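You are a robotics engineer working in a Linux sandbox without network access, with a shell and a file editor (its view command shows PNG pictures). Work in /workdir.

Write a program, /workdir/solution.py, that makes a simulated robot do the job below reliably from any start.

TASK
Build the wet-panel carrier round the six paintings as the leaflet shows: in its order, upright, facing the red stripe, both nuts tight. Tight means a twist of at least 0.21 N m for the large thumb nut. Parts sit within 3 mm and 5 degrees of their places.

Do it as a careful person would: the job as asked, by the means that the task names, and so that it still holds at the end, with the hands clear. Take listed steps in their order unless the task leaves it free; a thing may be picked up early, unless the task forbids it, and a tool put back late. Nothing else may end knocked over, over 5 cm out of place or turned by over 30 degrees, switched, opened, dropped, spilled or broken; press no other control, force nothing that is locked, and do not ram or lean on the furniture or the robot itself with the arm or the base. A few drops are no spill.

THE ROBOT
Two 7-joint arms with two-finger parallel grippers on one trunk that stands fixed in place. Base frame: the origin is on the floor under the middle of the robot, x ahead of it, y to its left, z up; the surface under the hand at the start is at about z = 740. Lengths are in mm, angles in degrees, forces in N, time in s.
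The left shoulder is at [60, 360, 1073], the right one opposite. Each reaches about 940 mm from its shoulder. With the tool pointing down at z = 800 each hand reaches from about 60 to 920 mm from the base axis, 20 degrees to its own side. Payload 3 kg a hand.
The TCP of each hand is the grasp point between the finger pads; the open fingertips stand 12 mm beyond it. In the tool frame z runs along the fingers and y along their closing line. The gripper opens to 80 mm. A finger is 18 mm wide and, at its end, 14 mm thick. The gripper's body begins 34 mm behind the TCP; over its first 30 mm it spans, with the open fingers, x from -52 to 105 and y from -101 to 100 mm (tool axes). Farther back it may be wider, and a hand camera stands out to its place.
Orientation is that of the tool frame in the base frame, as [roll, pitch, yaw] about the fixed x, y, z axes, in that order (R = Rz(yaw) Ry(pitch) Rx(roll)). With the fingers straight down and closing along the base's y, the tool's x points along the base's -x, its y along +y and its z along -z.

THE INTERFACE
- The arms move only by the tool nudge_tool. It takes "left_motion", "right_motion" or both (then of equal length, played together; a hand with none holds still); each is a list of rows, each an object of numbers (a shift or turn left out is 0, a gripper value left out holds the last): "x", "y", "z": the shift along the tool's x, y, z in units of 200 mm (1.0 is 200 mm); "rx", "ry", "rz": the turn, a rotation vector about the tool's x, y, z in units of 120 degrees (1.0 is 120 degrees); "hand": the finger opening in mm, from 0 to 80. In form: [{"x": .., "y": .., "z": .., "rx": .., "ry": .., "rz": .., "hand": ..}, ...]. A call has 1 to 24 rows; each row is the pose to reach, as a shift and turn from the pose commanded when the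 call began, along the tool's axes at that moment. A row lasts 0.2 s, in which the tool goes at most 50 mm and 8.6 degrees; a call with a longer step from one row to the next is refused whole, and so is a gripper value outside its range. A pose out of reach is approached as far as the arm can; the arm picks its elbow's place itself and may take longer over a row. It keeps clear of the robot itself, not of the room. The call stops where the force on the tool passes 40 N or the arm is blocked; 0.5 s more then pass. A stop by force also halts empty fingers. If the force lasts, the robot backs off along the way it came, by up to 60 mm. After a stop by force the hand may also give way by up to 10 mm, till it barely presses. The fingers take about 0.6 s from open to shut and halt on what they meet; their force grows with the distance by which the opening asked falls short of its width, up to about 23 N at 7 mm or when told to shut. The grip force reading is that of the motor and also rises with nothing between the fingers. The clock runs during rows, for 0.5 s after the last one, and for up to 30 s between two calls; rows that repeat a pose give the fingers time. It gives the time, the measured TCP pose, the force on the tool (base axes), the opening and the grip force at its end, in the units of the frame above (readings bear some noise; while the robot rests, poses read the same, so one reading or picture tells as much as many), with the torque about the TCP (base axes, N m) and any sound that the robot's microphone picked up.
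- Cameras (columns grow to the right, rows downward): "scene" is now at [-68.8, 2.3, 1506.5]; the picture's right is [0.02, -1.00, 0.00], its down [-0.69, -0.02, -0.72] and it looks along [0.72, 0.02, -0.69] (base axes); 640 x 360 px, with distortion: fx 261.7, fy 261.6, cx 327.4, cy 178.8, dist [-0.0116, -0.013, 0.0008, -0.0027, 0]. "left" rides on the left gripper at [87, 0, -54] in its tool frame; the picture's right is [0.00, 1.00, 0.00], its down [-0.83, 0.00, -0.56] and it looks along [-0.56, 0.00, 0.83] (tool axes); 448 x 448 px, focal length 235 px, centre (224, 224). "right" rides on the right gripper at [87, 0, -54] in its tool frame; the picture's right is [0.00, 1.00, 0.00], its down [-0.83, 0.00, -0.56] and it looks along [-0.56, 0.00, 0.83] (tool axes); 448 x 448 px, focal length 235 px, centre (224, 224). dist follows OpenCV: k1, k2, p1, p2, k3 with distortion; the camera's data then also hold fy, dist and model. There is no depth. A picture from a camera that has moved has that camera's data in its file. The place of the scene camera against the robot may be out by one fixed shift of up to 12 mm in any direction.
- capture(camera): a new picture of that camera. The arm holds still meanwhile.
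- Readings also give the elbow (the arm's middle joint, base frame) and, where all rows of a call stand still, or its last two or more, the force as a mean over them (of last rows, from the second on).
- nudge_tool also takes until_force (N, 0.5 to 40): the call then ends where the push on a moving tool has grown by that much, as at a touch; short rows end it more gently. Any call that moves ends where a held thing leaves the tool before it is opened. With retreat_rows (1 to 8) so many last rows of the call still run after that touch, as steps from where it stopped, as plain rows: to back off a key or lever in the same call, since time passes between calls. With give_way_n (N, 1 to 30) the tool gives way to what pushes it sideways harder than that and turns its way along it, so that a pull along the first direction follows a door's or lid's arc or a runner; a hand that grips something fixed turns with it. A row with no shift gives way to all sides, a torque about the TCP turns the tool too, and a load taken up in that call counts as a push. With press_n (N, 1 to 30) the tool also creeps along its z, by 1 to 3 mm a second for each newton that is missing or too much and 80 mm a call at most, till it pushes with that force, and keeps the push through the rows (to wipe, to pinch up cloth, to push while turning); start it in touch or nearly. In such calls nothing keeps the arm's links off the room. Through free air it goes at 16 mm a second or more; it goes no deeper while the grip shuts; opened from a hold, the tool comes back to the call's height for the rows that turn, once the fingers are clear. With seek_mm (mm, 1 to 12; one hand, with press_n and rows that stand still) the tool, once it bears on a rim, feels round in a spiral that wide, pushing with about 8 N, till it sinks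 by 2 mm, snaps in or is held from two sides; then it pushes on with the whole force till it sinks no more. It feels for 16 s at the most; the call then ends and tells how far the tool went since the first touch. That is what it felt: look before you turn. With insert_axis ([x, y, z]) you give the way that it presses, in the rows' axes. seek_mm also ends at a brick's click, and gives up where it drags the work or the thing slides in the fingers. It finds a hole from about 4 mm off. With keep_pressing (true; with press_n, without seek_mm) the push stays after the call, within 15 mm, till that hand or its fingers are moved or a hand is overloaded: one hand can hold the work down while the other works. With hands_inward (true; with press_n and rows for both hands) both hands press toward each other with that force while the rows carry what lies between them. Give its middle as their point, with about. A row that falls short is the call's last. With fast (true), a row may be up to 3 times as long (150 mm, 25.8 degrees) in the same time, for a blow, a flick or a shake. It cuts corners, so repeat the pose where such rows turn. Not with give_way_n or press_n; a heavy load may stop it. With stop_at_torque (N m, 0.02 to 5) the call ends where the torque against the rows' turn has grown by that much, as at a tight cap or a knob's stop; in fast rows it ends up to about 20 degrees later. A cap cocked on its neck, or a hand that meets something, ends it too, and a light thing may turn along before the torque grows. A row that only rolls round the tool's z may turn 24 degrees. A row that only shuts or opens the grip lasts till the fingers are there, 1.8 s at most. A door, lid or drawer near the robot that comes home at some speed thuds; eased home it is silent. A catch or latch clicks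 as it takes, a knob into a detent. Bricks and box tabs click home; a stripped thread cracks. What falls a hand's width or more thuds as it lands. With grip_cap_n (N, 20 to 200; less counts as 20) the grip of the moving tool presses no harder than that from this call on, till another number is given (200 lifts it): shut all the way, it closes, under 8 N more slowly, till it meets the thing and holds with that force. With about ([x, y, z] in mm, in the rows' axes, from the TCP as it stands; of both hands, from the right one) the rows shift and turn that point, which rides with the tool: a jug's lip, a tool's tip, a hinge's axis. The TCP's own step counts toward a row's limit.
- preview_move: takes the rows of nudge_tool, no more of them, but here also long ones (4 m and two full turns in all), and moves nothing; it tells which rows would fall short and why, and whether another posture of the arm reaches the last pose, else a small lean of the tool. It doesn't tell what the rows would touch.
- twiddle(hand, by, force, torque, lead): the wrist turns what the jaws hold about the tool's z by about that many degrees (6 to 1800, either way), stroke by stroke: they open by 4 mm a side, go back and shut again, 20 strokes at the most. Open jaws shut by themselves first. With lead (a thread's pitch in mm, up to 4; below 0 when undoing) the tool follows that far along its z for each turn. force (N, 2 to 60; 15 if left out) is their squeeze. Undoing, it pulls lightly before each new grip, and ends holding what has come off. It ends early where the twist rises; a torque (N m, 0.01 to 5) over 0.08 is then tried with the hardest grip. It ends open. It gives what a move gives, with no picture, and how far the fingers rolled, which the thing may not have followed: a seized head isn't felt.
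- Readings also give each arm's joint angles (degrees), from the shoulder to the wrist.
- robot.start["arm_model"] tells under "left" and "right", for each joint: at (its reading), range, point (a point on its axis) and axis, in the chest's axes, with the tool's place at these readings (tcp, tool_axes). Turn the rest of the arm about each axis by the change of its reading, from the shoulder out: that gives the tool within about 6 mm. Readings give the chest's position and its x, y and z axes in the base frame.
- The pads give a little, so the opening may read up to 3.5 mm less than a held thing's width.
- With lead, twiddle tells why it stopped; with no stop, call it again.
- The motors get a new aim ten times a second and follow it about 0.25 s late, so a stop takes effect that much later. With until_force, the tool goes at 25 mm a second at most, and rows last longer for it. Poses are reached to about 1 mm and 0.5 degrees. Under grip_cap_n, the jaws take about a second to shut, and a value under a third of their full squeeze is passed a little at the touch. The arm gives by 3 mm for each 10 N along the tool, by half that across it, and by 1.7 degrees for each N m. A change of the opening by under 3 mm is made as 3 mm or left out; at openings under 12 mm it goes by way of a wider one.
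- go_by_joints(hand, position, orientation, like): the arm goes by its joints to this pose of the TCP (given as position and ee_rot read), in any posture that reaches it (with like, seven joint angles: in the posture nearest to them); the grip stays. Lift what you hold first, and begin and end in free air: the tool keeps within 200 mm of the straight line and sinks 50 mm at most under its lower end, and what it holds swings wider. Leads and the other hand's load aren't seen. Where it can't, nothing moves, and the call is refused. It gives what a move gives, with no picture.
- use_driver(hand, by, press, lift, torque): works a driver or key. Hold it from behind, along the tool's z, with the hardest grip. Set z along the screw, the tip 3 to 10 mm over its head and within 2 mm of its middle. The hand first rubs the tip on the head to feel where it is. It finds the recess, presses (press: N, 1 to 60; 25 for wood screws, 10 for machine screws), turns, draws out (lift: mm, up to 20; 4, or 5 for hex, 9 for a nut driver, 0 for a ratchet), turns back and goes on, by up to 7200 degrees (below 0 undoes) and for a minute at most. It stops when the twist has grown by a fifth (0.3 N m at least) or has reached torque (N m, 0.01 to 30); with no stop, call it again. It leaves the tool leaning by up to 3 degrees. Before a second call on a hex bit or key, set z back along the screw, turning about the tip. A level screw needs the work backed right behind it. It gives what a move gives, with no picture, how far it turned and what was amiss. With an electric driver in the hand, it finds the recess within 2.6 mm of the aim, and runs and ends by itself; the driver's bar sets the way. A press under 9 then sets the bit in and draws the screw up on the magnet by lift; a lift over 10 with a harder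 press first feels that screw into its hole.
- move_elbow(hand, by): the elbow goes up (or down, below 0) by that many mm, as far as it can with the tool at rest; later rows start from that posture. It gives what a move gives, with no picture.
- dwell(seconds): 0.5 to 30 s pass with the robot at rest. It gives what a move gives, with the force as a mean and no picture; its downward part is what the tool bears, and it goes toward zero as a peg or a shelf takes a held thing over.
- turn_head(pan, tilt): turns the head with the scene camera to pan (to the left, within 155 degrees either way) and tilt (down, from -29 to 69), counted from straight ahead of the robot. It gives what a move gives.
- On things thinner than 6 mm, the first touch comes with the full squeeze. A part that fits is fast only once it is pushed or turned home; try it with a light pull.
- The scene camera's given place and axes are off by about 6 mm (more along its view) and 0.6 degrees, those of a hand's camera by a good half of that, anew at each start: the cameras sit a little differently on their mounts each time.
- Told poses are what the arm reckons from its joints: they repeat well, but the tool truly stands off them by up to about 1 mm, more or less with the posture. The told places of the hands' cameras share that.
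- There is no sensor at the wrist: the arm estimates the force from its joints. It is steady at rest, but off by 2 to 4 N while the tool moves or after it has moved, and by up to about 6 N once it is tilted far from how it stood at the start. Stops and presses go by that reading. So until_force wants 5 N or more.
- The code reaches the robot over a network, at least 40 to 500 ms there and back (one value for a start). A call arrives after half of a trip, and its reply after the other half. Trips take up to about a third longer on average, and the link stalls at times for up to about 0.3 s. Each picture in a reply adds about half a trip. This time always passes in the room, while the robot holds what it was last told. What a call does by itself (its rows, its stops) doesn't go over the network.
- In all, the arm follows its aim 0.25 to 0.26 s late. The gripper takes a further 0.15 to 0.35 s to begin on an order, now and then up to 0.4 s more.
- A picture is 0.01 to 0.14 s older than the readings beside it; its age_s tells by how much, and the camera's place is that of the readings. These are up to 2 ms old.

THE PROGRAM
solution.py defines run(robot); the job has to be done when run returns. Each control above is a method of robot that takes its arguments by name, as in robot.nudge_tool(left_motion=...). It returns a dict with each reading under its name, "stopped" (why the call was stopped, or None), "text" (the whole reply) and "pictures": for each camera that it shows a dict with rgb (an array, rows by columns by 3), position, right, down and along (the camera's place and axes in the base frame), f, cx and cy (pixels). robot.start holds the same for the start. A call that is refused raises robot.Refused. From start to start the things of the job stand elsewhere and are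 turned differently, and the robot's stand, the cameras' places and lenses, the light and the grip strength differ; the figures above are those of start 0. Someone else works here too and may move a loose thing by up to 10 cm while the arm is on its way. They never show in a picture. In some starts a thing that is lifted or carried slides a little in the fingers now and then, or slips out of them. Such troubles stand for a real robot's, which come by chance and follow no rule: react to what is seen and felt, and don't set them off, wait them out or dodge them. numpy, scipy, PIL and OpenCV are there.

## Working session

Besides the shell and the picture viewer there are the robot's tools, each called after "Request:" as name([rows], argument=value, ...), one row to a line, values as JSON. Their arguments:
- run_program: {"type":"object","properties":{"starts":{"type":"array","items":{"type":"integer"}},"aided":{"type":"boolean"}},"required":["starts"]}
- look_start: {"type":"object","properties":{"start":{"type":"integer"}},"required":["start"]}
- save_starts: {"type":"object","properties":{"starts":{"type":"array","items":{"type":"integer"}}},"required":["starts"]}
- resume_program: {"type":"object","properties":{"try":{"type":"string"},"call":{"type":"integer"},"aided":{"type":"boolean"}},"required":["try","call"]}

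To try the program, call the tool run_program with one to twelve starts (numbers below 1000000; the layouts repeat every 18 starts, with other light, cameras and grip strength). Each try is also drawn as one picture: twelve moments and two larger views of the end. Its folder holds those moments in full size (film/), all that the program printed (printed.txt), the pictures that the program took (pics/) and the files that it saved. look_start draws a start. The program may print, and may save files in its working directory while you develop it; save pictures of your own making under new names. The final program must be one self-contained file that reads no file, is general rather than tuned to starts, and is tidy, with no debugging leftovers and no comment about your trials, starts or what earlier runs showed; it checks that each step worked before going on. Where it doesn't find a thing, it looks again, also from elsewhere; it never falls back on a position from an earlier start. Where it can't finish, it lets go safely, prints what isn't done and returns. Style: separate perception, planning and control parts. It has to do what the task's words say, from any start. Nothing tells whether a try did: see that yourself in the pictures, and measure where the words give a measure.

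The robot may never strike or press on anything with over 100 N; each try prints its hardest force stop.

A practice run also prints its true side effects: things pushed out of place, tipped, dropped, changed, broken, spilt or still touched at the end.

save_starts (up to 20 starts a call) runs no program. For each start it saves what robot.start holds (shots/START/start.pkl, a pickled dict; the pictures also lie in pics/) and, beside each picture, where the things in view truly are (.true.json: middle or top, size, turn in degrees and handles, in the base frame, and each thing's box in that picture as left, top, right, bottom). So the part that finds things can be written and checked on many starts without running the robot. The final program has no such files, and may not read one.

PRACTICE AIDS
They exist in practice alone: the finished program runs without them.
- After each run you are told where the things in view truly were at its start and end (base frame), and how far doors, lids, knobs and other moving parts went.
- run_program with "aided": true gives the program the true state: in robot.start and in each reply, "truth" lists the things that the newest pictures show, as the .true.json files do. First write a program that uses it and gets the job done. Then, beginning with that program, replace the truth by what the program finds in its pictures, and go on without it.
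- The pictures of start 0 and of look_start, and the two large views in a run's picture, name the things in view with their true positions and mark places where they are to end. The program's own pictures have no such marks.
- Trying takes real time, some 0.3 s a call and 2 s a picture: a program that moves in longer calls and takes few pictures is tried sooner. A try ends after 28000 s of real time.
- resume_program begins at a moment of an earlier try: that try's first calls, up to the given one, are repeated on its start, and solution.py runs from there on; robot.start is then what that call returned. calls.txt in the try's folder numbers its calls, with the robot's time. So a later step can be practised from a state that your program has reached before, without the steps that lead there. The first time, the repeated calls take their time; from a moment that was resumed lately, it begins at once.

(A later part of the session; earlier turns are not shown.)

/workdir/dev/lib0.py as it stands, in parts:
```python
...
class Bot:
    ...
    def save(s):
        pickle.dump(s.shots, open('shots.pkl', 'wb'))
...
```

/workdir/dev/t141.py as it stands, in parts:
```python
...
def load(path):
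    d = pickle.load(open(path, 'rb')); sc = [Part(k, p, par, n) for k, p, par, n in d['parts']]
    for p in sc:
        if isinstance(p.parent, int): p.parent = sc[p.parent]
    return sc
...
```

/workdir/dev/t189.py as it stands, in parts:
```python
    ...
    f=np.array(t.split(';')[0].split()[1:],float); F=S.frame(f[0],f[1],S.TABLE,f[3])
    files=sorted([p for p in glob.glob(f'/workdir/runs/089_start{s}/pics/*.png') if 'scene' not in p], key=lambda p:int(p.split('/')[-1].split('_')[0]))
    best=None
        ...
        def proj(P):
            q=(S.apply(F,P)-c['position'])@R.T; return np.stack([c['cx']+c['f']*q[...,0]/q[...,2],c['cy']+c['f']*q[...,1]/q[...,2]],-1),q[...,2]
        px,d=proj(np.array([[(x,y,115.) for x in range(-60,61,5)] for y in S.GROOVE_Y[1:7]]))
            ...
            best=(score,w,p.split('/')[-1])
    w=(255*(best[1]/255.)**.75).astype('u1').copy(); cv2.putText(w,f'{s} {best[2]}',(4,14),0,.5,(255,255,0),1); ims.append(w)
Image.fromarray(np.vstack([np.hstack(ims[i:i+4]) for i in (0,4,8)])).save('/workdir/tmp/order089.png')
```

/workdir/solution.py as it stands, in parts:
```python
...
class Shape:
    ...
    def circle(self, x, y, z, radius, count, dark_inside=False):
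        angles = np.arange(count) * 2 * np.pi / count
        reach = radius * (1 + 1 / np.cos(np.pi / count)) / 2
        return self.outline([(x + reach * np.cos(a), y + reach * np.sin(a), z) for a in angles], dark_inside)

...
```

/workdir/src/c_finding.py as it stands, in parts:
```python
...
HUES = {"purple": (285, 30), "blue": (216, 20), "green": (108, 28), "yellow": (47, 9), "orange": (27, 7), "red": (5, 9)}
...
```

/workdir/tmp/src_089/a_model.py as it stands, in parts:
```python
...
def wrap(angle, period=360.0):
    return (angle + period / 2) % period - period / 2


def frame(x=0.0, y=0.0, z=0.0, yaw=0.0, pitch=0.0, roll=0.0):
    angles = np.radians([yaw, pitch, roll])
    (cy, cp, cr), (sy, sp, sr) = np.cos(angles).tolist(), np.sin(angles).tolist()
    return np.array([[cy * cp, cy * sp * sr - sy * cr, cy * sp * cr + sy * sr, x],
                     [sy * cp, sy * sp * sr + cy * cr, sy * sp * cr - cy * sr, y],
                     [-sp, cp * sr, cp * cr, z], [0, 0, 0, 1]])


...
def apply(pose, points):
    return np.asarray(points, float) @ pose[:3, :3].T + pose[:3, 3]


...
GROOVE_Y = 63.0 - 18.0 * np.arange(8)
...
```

View /workdir/tmp/order089.png

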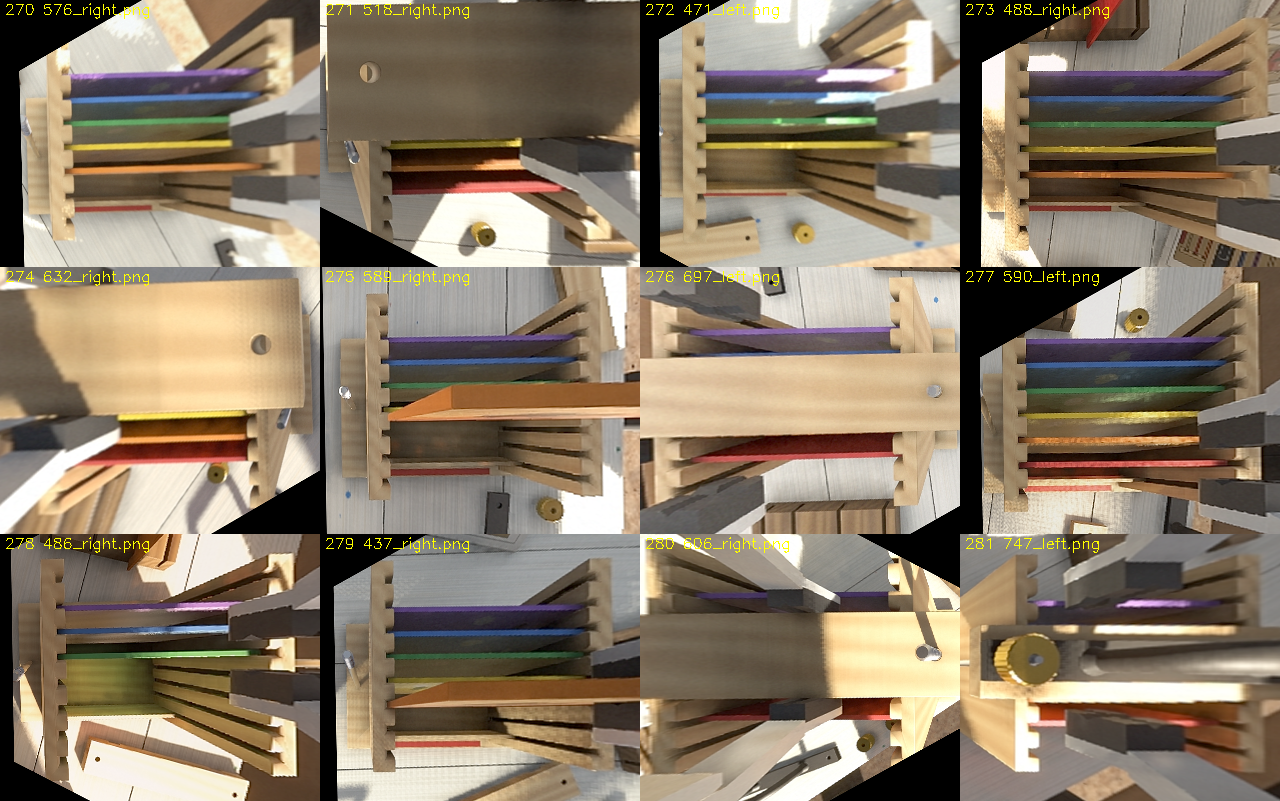

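```bash
cd /workdir/dev; cat > t190.py <<'EOF'
import io, contextlib, glob, json, sys, cv2, numpy as np
from PIL import Image
with contextlib.redirect_stdout(io.StringIO()): from t188 import E, S
ims=[]; gs=[]
for s,t in E.items():
    f=np.array(t.split(';')[0].split()[1:],float); F=S.frame(f[0],f[1],S.TABLE,f[3])
    files=sorted([p for p in glob.glob(f'/workdir/runs/089_start{s}/pics/*.png') if 'scene' not in p], key=lambda p:int(p.split('/')[-1].split('_')[0]))
    best=None
    for p in files[len(files)//2:]:
        c=json.load(open(p[:-3]+'json')); R=np.array([c['right'],c['down'],c['along']]); 
        def proj(P):
            q=(S.apply(F,P)-c['position'])@R.T; return np.stack([c['cx']+c['f']*q[...,0]/q[...,2],c['cy']+c['f']*q[...,1]/q[...,2]],-1),q[...,2]
        px,d=proj(np.array([[(x,y+dy,115.) for x in range(-60,61,5) for dy in (-4,-2,0,2,4)] for y in S.GROOVE_Y[1:7]]))
        if d.min()<30 or px.min()<5 or px.max()>443: continue
        rgb=np.array(Image.open(p).convert('RGB'))
        col=cv2.remap(rgb,px[...,0].astype('f4'),px[...,1].astype('f4'),1)
        hsv=cv2.cvtColor(np.float32(col/255),cv2.COLOR_RGB2HSV)
        m=[((np.abs(S.wrap(hsv[i,:,0]-h))<1.6*w)&(hsv[i,:,1]>(.3 if i<3 else .5))).mean() for i,(h,w) in enumerate(S.HUES.values())]
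        score=min(m)
        if best is None or score>best[0]:
            X,Y=np.meshgrid(np.arange(-120,120,.75),np.arange(100,-100,-.75)); g,_=proj(np.stack([X,Y,np.full(X.shape,115.)],-1))
            w=cv2.remap(rgb,g[...,0].astype('f4'),g[...,1].astype('f4'),cv2.INTER_CUBIC)
            best=(score,w,p.split('/')[-1])
    w=(255*(best[1]/255.)**.75).astype('u1').copy(); cv2.putText(w,f'{s} {best[2]}',(4,14),0,.5,(255,255,0),1); ims.append(w)
Image.fromarray(np.vstack([np.hstack(ims[i:i+4]) for i in (0,4,8)])).save('/workdir/tmp/order089b.png')
EOF
python t190.py
```

```text
(no output)
```

View /workdir/tmp/order089b.png

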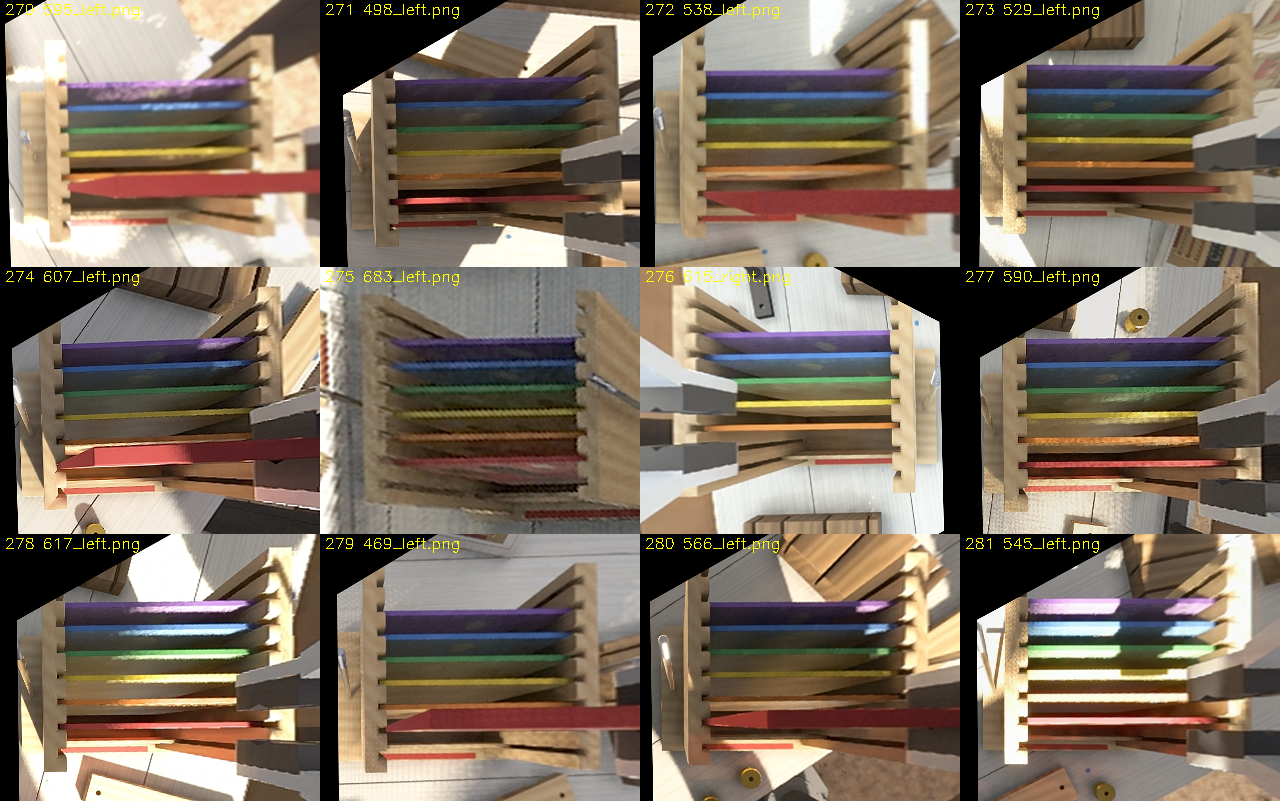

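```bash
cd /workdir/dev; cat > t191.py <<'EOF'
import glob, json, numpy as np
for s in (270,275,276,279):
    run=f'/workdir/runs/089_start{s}'
    calls=[l.split() for l in open(run+'/calls.txt')]
    caps=[c for c in calls if 'capture' in c[3]]
    F=sorted([f for f in glob.glob(run+'/pics/*.png') if not f.split('/')[-1].startswith('000')], key=lambda f:int(f.split('/')[-1].split('_')[0]))
    z=[json.load(open(f[:-3]+'json'))['position'][2] for f in F]
    runs=[]; i=0
    while i<len(z):
        j=i
        while j<len(z) and z[j]>1090: j+=1
        if j-i>=8: runs.append((i,j))
        i=max(j,i+1)
    print(s,[(caps[a][0],caps[a][1],b-a,[f.split('/')[-1] for f in F[max(a-3,0):a]]) for a,b in runs])
EOF
python t191.py; awk '{print $4}' ../runs/089_start275/calls.txt | sort | uniq -c; cat ../runs/089_start275/printed.txt
```

```text
270 [('6', '11.0', 12, []), ('648', '1054.4', 12, ['680_left.png', '687_right.png', '693_right.png'])]
275 [('6', '10.9', 12, []), ('267', '469.2', 12, ['284_left.png', '289_left.png', '297_left.png']), ('615', '1090.8', 12, ['652_right.png', '657_right.png', '660_right.png'])]
276 [('6', '10.3', 12, []), ('147', '253.6', 12, ['147_left.png', '155_right.png', '162_right.png'])]
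279 [('6', '12.3', 12, []), ('510', '854.5', 12, ['539_left.png', '543_left.png', '550_right.png'])]
    174 capture
    174 dwell
    110 go_by_joints
    602 nudge_tool
     10 twiddle
Trouble: the left hand was stopped on its way
Trouble: the right hand was stopped on its way
Trouble: the nut has slid toward the fingertips
Trouble: a nut doesn't run down
The carrier is built and both nuts are tight.
```

```bash
cd /workdir/dev; cat > t192.py <<'EOF'
import glob, json, numpy as np, cv2
from PIL import Image
ims=[]
for s,name,off in ((270,'693_right.png',None),(275,'297_left.png',None),(275,'660_right.png',None),(276,'162_right.png',None)):
    run=f'/workdir/runs/089_start{s}'
    F=sorted([f for f in glob.glob(run+'/pics/*.png') if not f.split('/')[-1].startswith('000')], key=lambda f:int(f.split('/')[-1].split('_')[0]))
    i=[f.split('/')[-1] for f in F].index(name)
    for k in (i,i+13,i+15,i+17):
        im=cv2.resize(np.array(Image.open(F[k]).convert('RGB'))[::-1,::-1],(320,320),interpolation=cv2.INTER_AREA)
        cv2.putText(im,f'{s} {F[k].split("/")[-1]}',(4,14),0,.5,(255,0,255),1); ims.append(im)
Image.fromarray(np.vstack([np.hstack(ims[i:i+4]) for i in (0,4,8,12)])).save('/workdir/tmp/tr089.png')
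EOF
python t192.py
```

```text
(no output)
```

View /workdir/tmp/tr089.png

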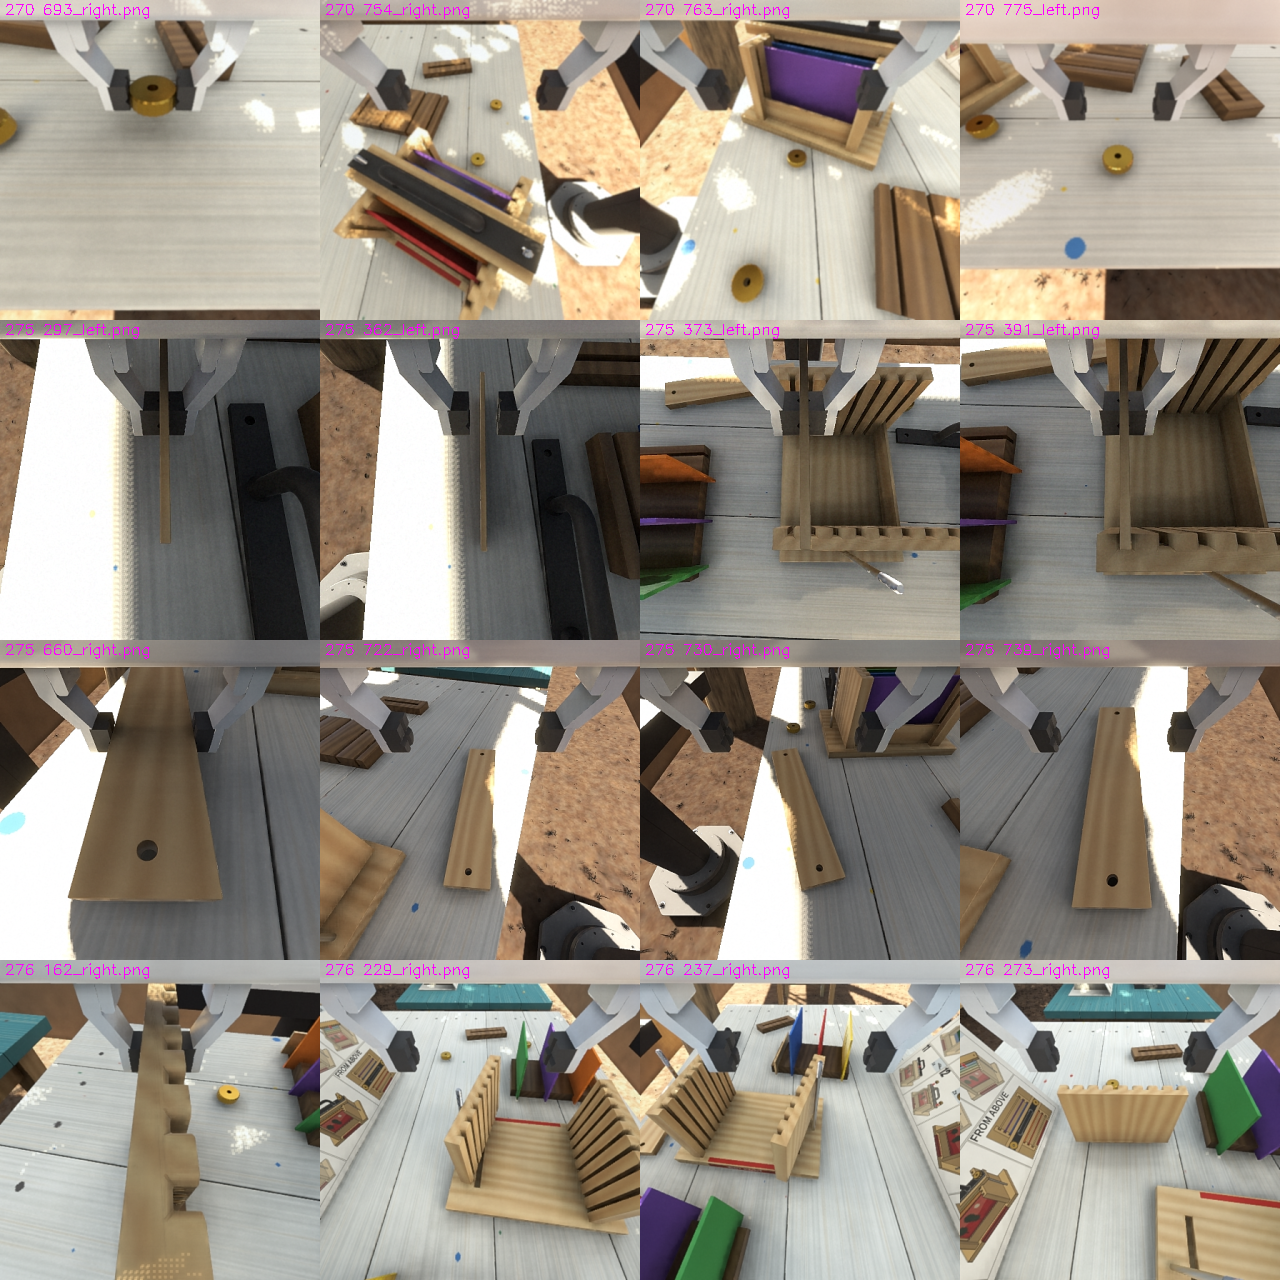

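```bash
cd /workdir/dev; cat > t193.py <<'EOF'
import io, contextlib, glob, json, sys, cv2, numpy as np
from PIL import Image
with contextlib.redirect_stdout(io.StringIO()): from t188 import E, S
ims=[]
for s,t in E.items():
    f=np.array(t.split(';')[0].split()[1:],float); F=S.frame(f[0],f[1],S.TABLE,f[3])
    files=sorted([p for p in glob.glob(f'/workdir/runs/089_start{s}/pics/*.png') if 'scene' not in p], key=lambda p:int(p.split('/')[-1].split('_')[0]))
    C=[json.load(open(p[:-3]+'json')) for p in files]
    def proj(c,P):
        q=(S.apply(F,P)-c['position'])@np.array([c['right'],c['down'],c['along']]).T; return np.stack([c['cx']+c['f']*q[...,0]/q[...,2],c['cy']+c['f']*q[...,1]/q[...,2]],-1),q[...,2]
    def near(c): 
        aim=np.array(c['position'])+np.array(c['along'])*(c['position'][2]-800)/-c['along'][2]
        return np.hypot(*(aim[:2]-f[:2]))<130 and c['position'][2]<1090
    first=None
    for i in range(20,len(files)):
        if not near(C[i]): continue
        rgb=np.array(Image.open(files[i]).convert('RGB'))[:, 190:258]
        hsv=cv2.cvtColor(np.float32(rgb/255),cv2.COLOR_RGB2HSV)[200:]
        if ((np.abs(S.wrap(hsv[...,0]-275))<25)&(hsv[...,1]>.35)).mean()>0.06: first=i; break
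    c=C[first]; rgb=np.array(Image.open(files[first]).convert('RGB'))
    X,Y=np.meshgrid(np.arange(-120,120,.75),np.arange(100,-100,-.75)); g,_=proj(c,np.stack([X,Y,np.full(X.shape,51.)],-1))
    w=cv2.remap(rgb,g[...,0].astype('f4'),g[...,1].astype('f4'),cv2.INTER_CUBIC)
    w=(255*(w/255.)**.75).astype('u1').copy(); cv2.putText(w,f'{s} {files[first].split("/")[-1]}',(4,14),0,.5,(255,0,255),1)
    for y in (63,-63):
        for x in (5,315): cv2.circle(w,(x,int((100-y)/.75)),3,(0,255,0),-1)
    ims.append(w)
Image.fromarray(np.vstack([np.hstack(ims[i:i+4]) for i in (0,4,8)])).save('/workdir/tmp/guards089.png')
EOF
python t193.py; cd ..; cmp solution.py runs/089_start281/solution.py && echo same; sed -n 1,40p solution.py; grep -n -i "open(\|pickle\|truth\|dbg\|debug\|trial\|TODO\|start [0-9]\|import " solution.py; grep -n "print(" solution.py
```

```text
same
"""Builds the wet-panel carrier round its six paintings, as the leaflet shows.

Parts of the program:
  models      the shapes of the parts and of the hand
  perception  finds the parts in pictures and fits their poses to the edges seen
  planning    reach, clearance and the choice of grips and of the place to work at
  control     arm and gripper moves
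  the job     the leaflet's steps, each one checked before the next begins

Lengths are in mm and angles in degrees, unless a name or a comment says otherwise.
"""
import copy
import heapq
import itertools
from collections import Counter, namedtuple

import cv2
import numpy as np
from scipy.ndimage import gaussian_filter1d
from scipy.optimize import linear_sum_assignment
from scipy.spatial import cKDTree
from scipy.spatial.transform import Rotation

# =====================================================================================
# Models
# =====================================================================================

X, Y, Z = np.eye(3)
HANDS = ("left", "right")
TABLE = 740.0


def unit(v):
    return v / np.linalg.norm(v, axis=-1, keepdims=True)


def wrap(angle, period=360.0):
    return (angle + period / 2) % period - period / 2


12:import copy
13:import heapq
14:import itertools
15:from collections import Counter, namedtuple
17:import cv2
18:import numpy as np
19:from scipy.ndimage import gaussian_filter1d
20:from scipy.optimize import linear_sum_assignment
21:from scipy.spatial import cKDTree
22:from scipy.spatial.transform import Rotation
2481:                print("Trouble:", trouble)
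2618:                        print("Trouble:", trouble)
2993:        print("Trouble:", trouble)
2995:    print("Not done: " + ", ".join(undone) if undone else "The carrier is built and both nuts are tight.")
```

View /workdir/tmp/guards089.png

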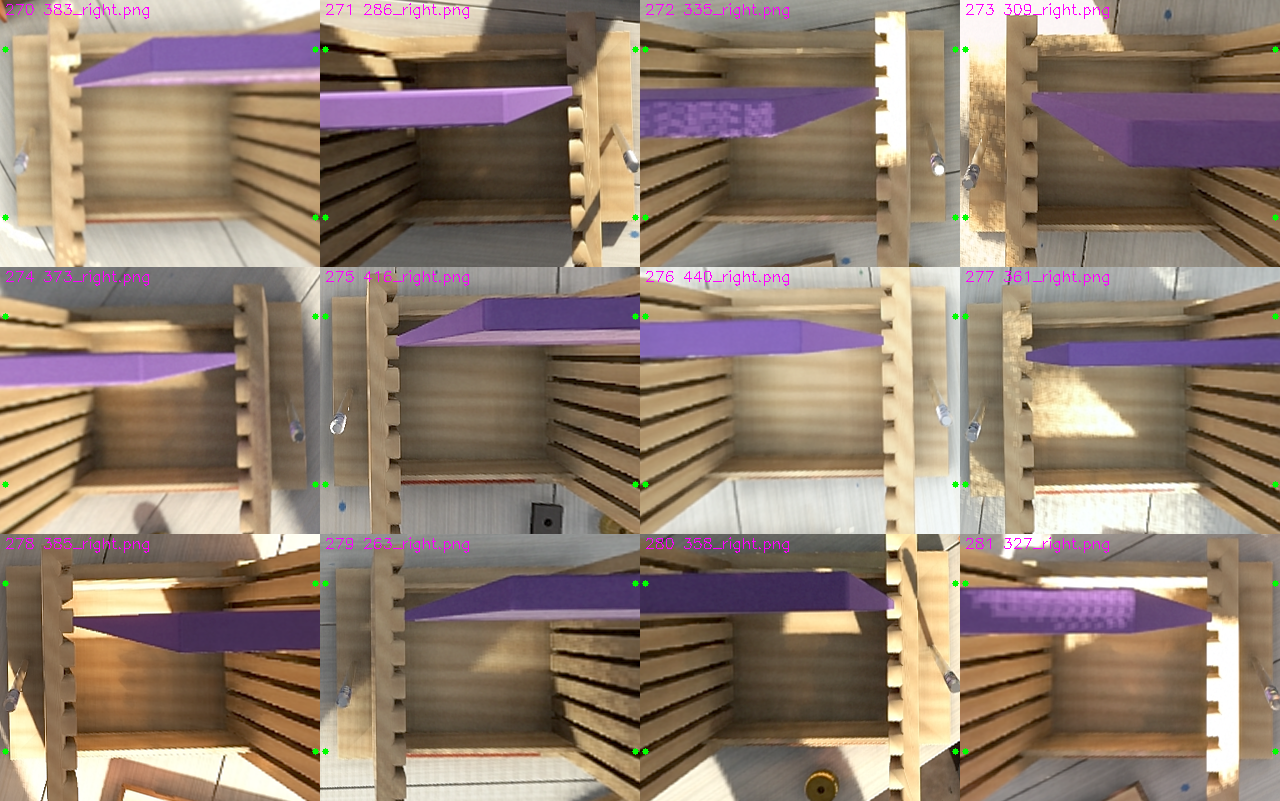

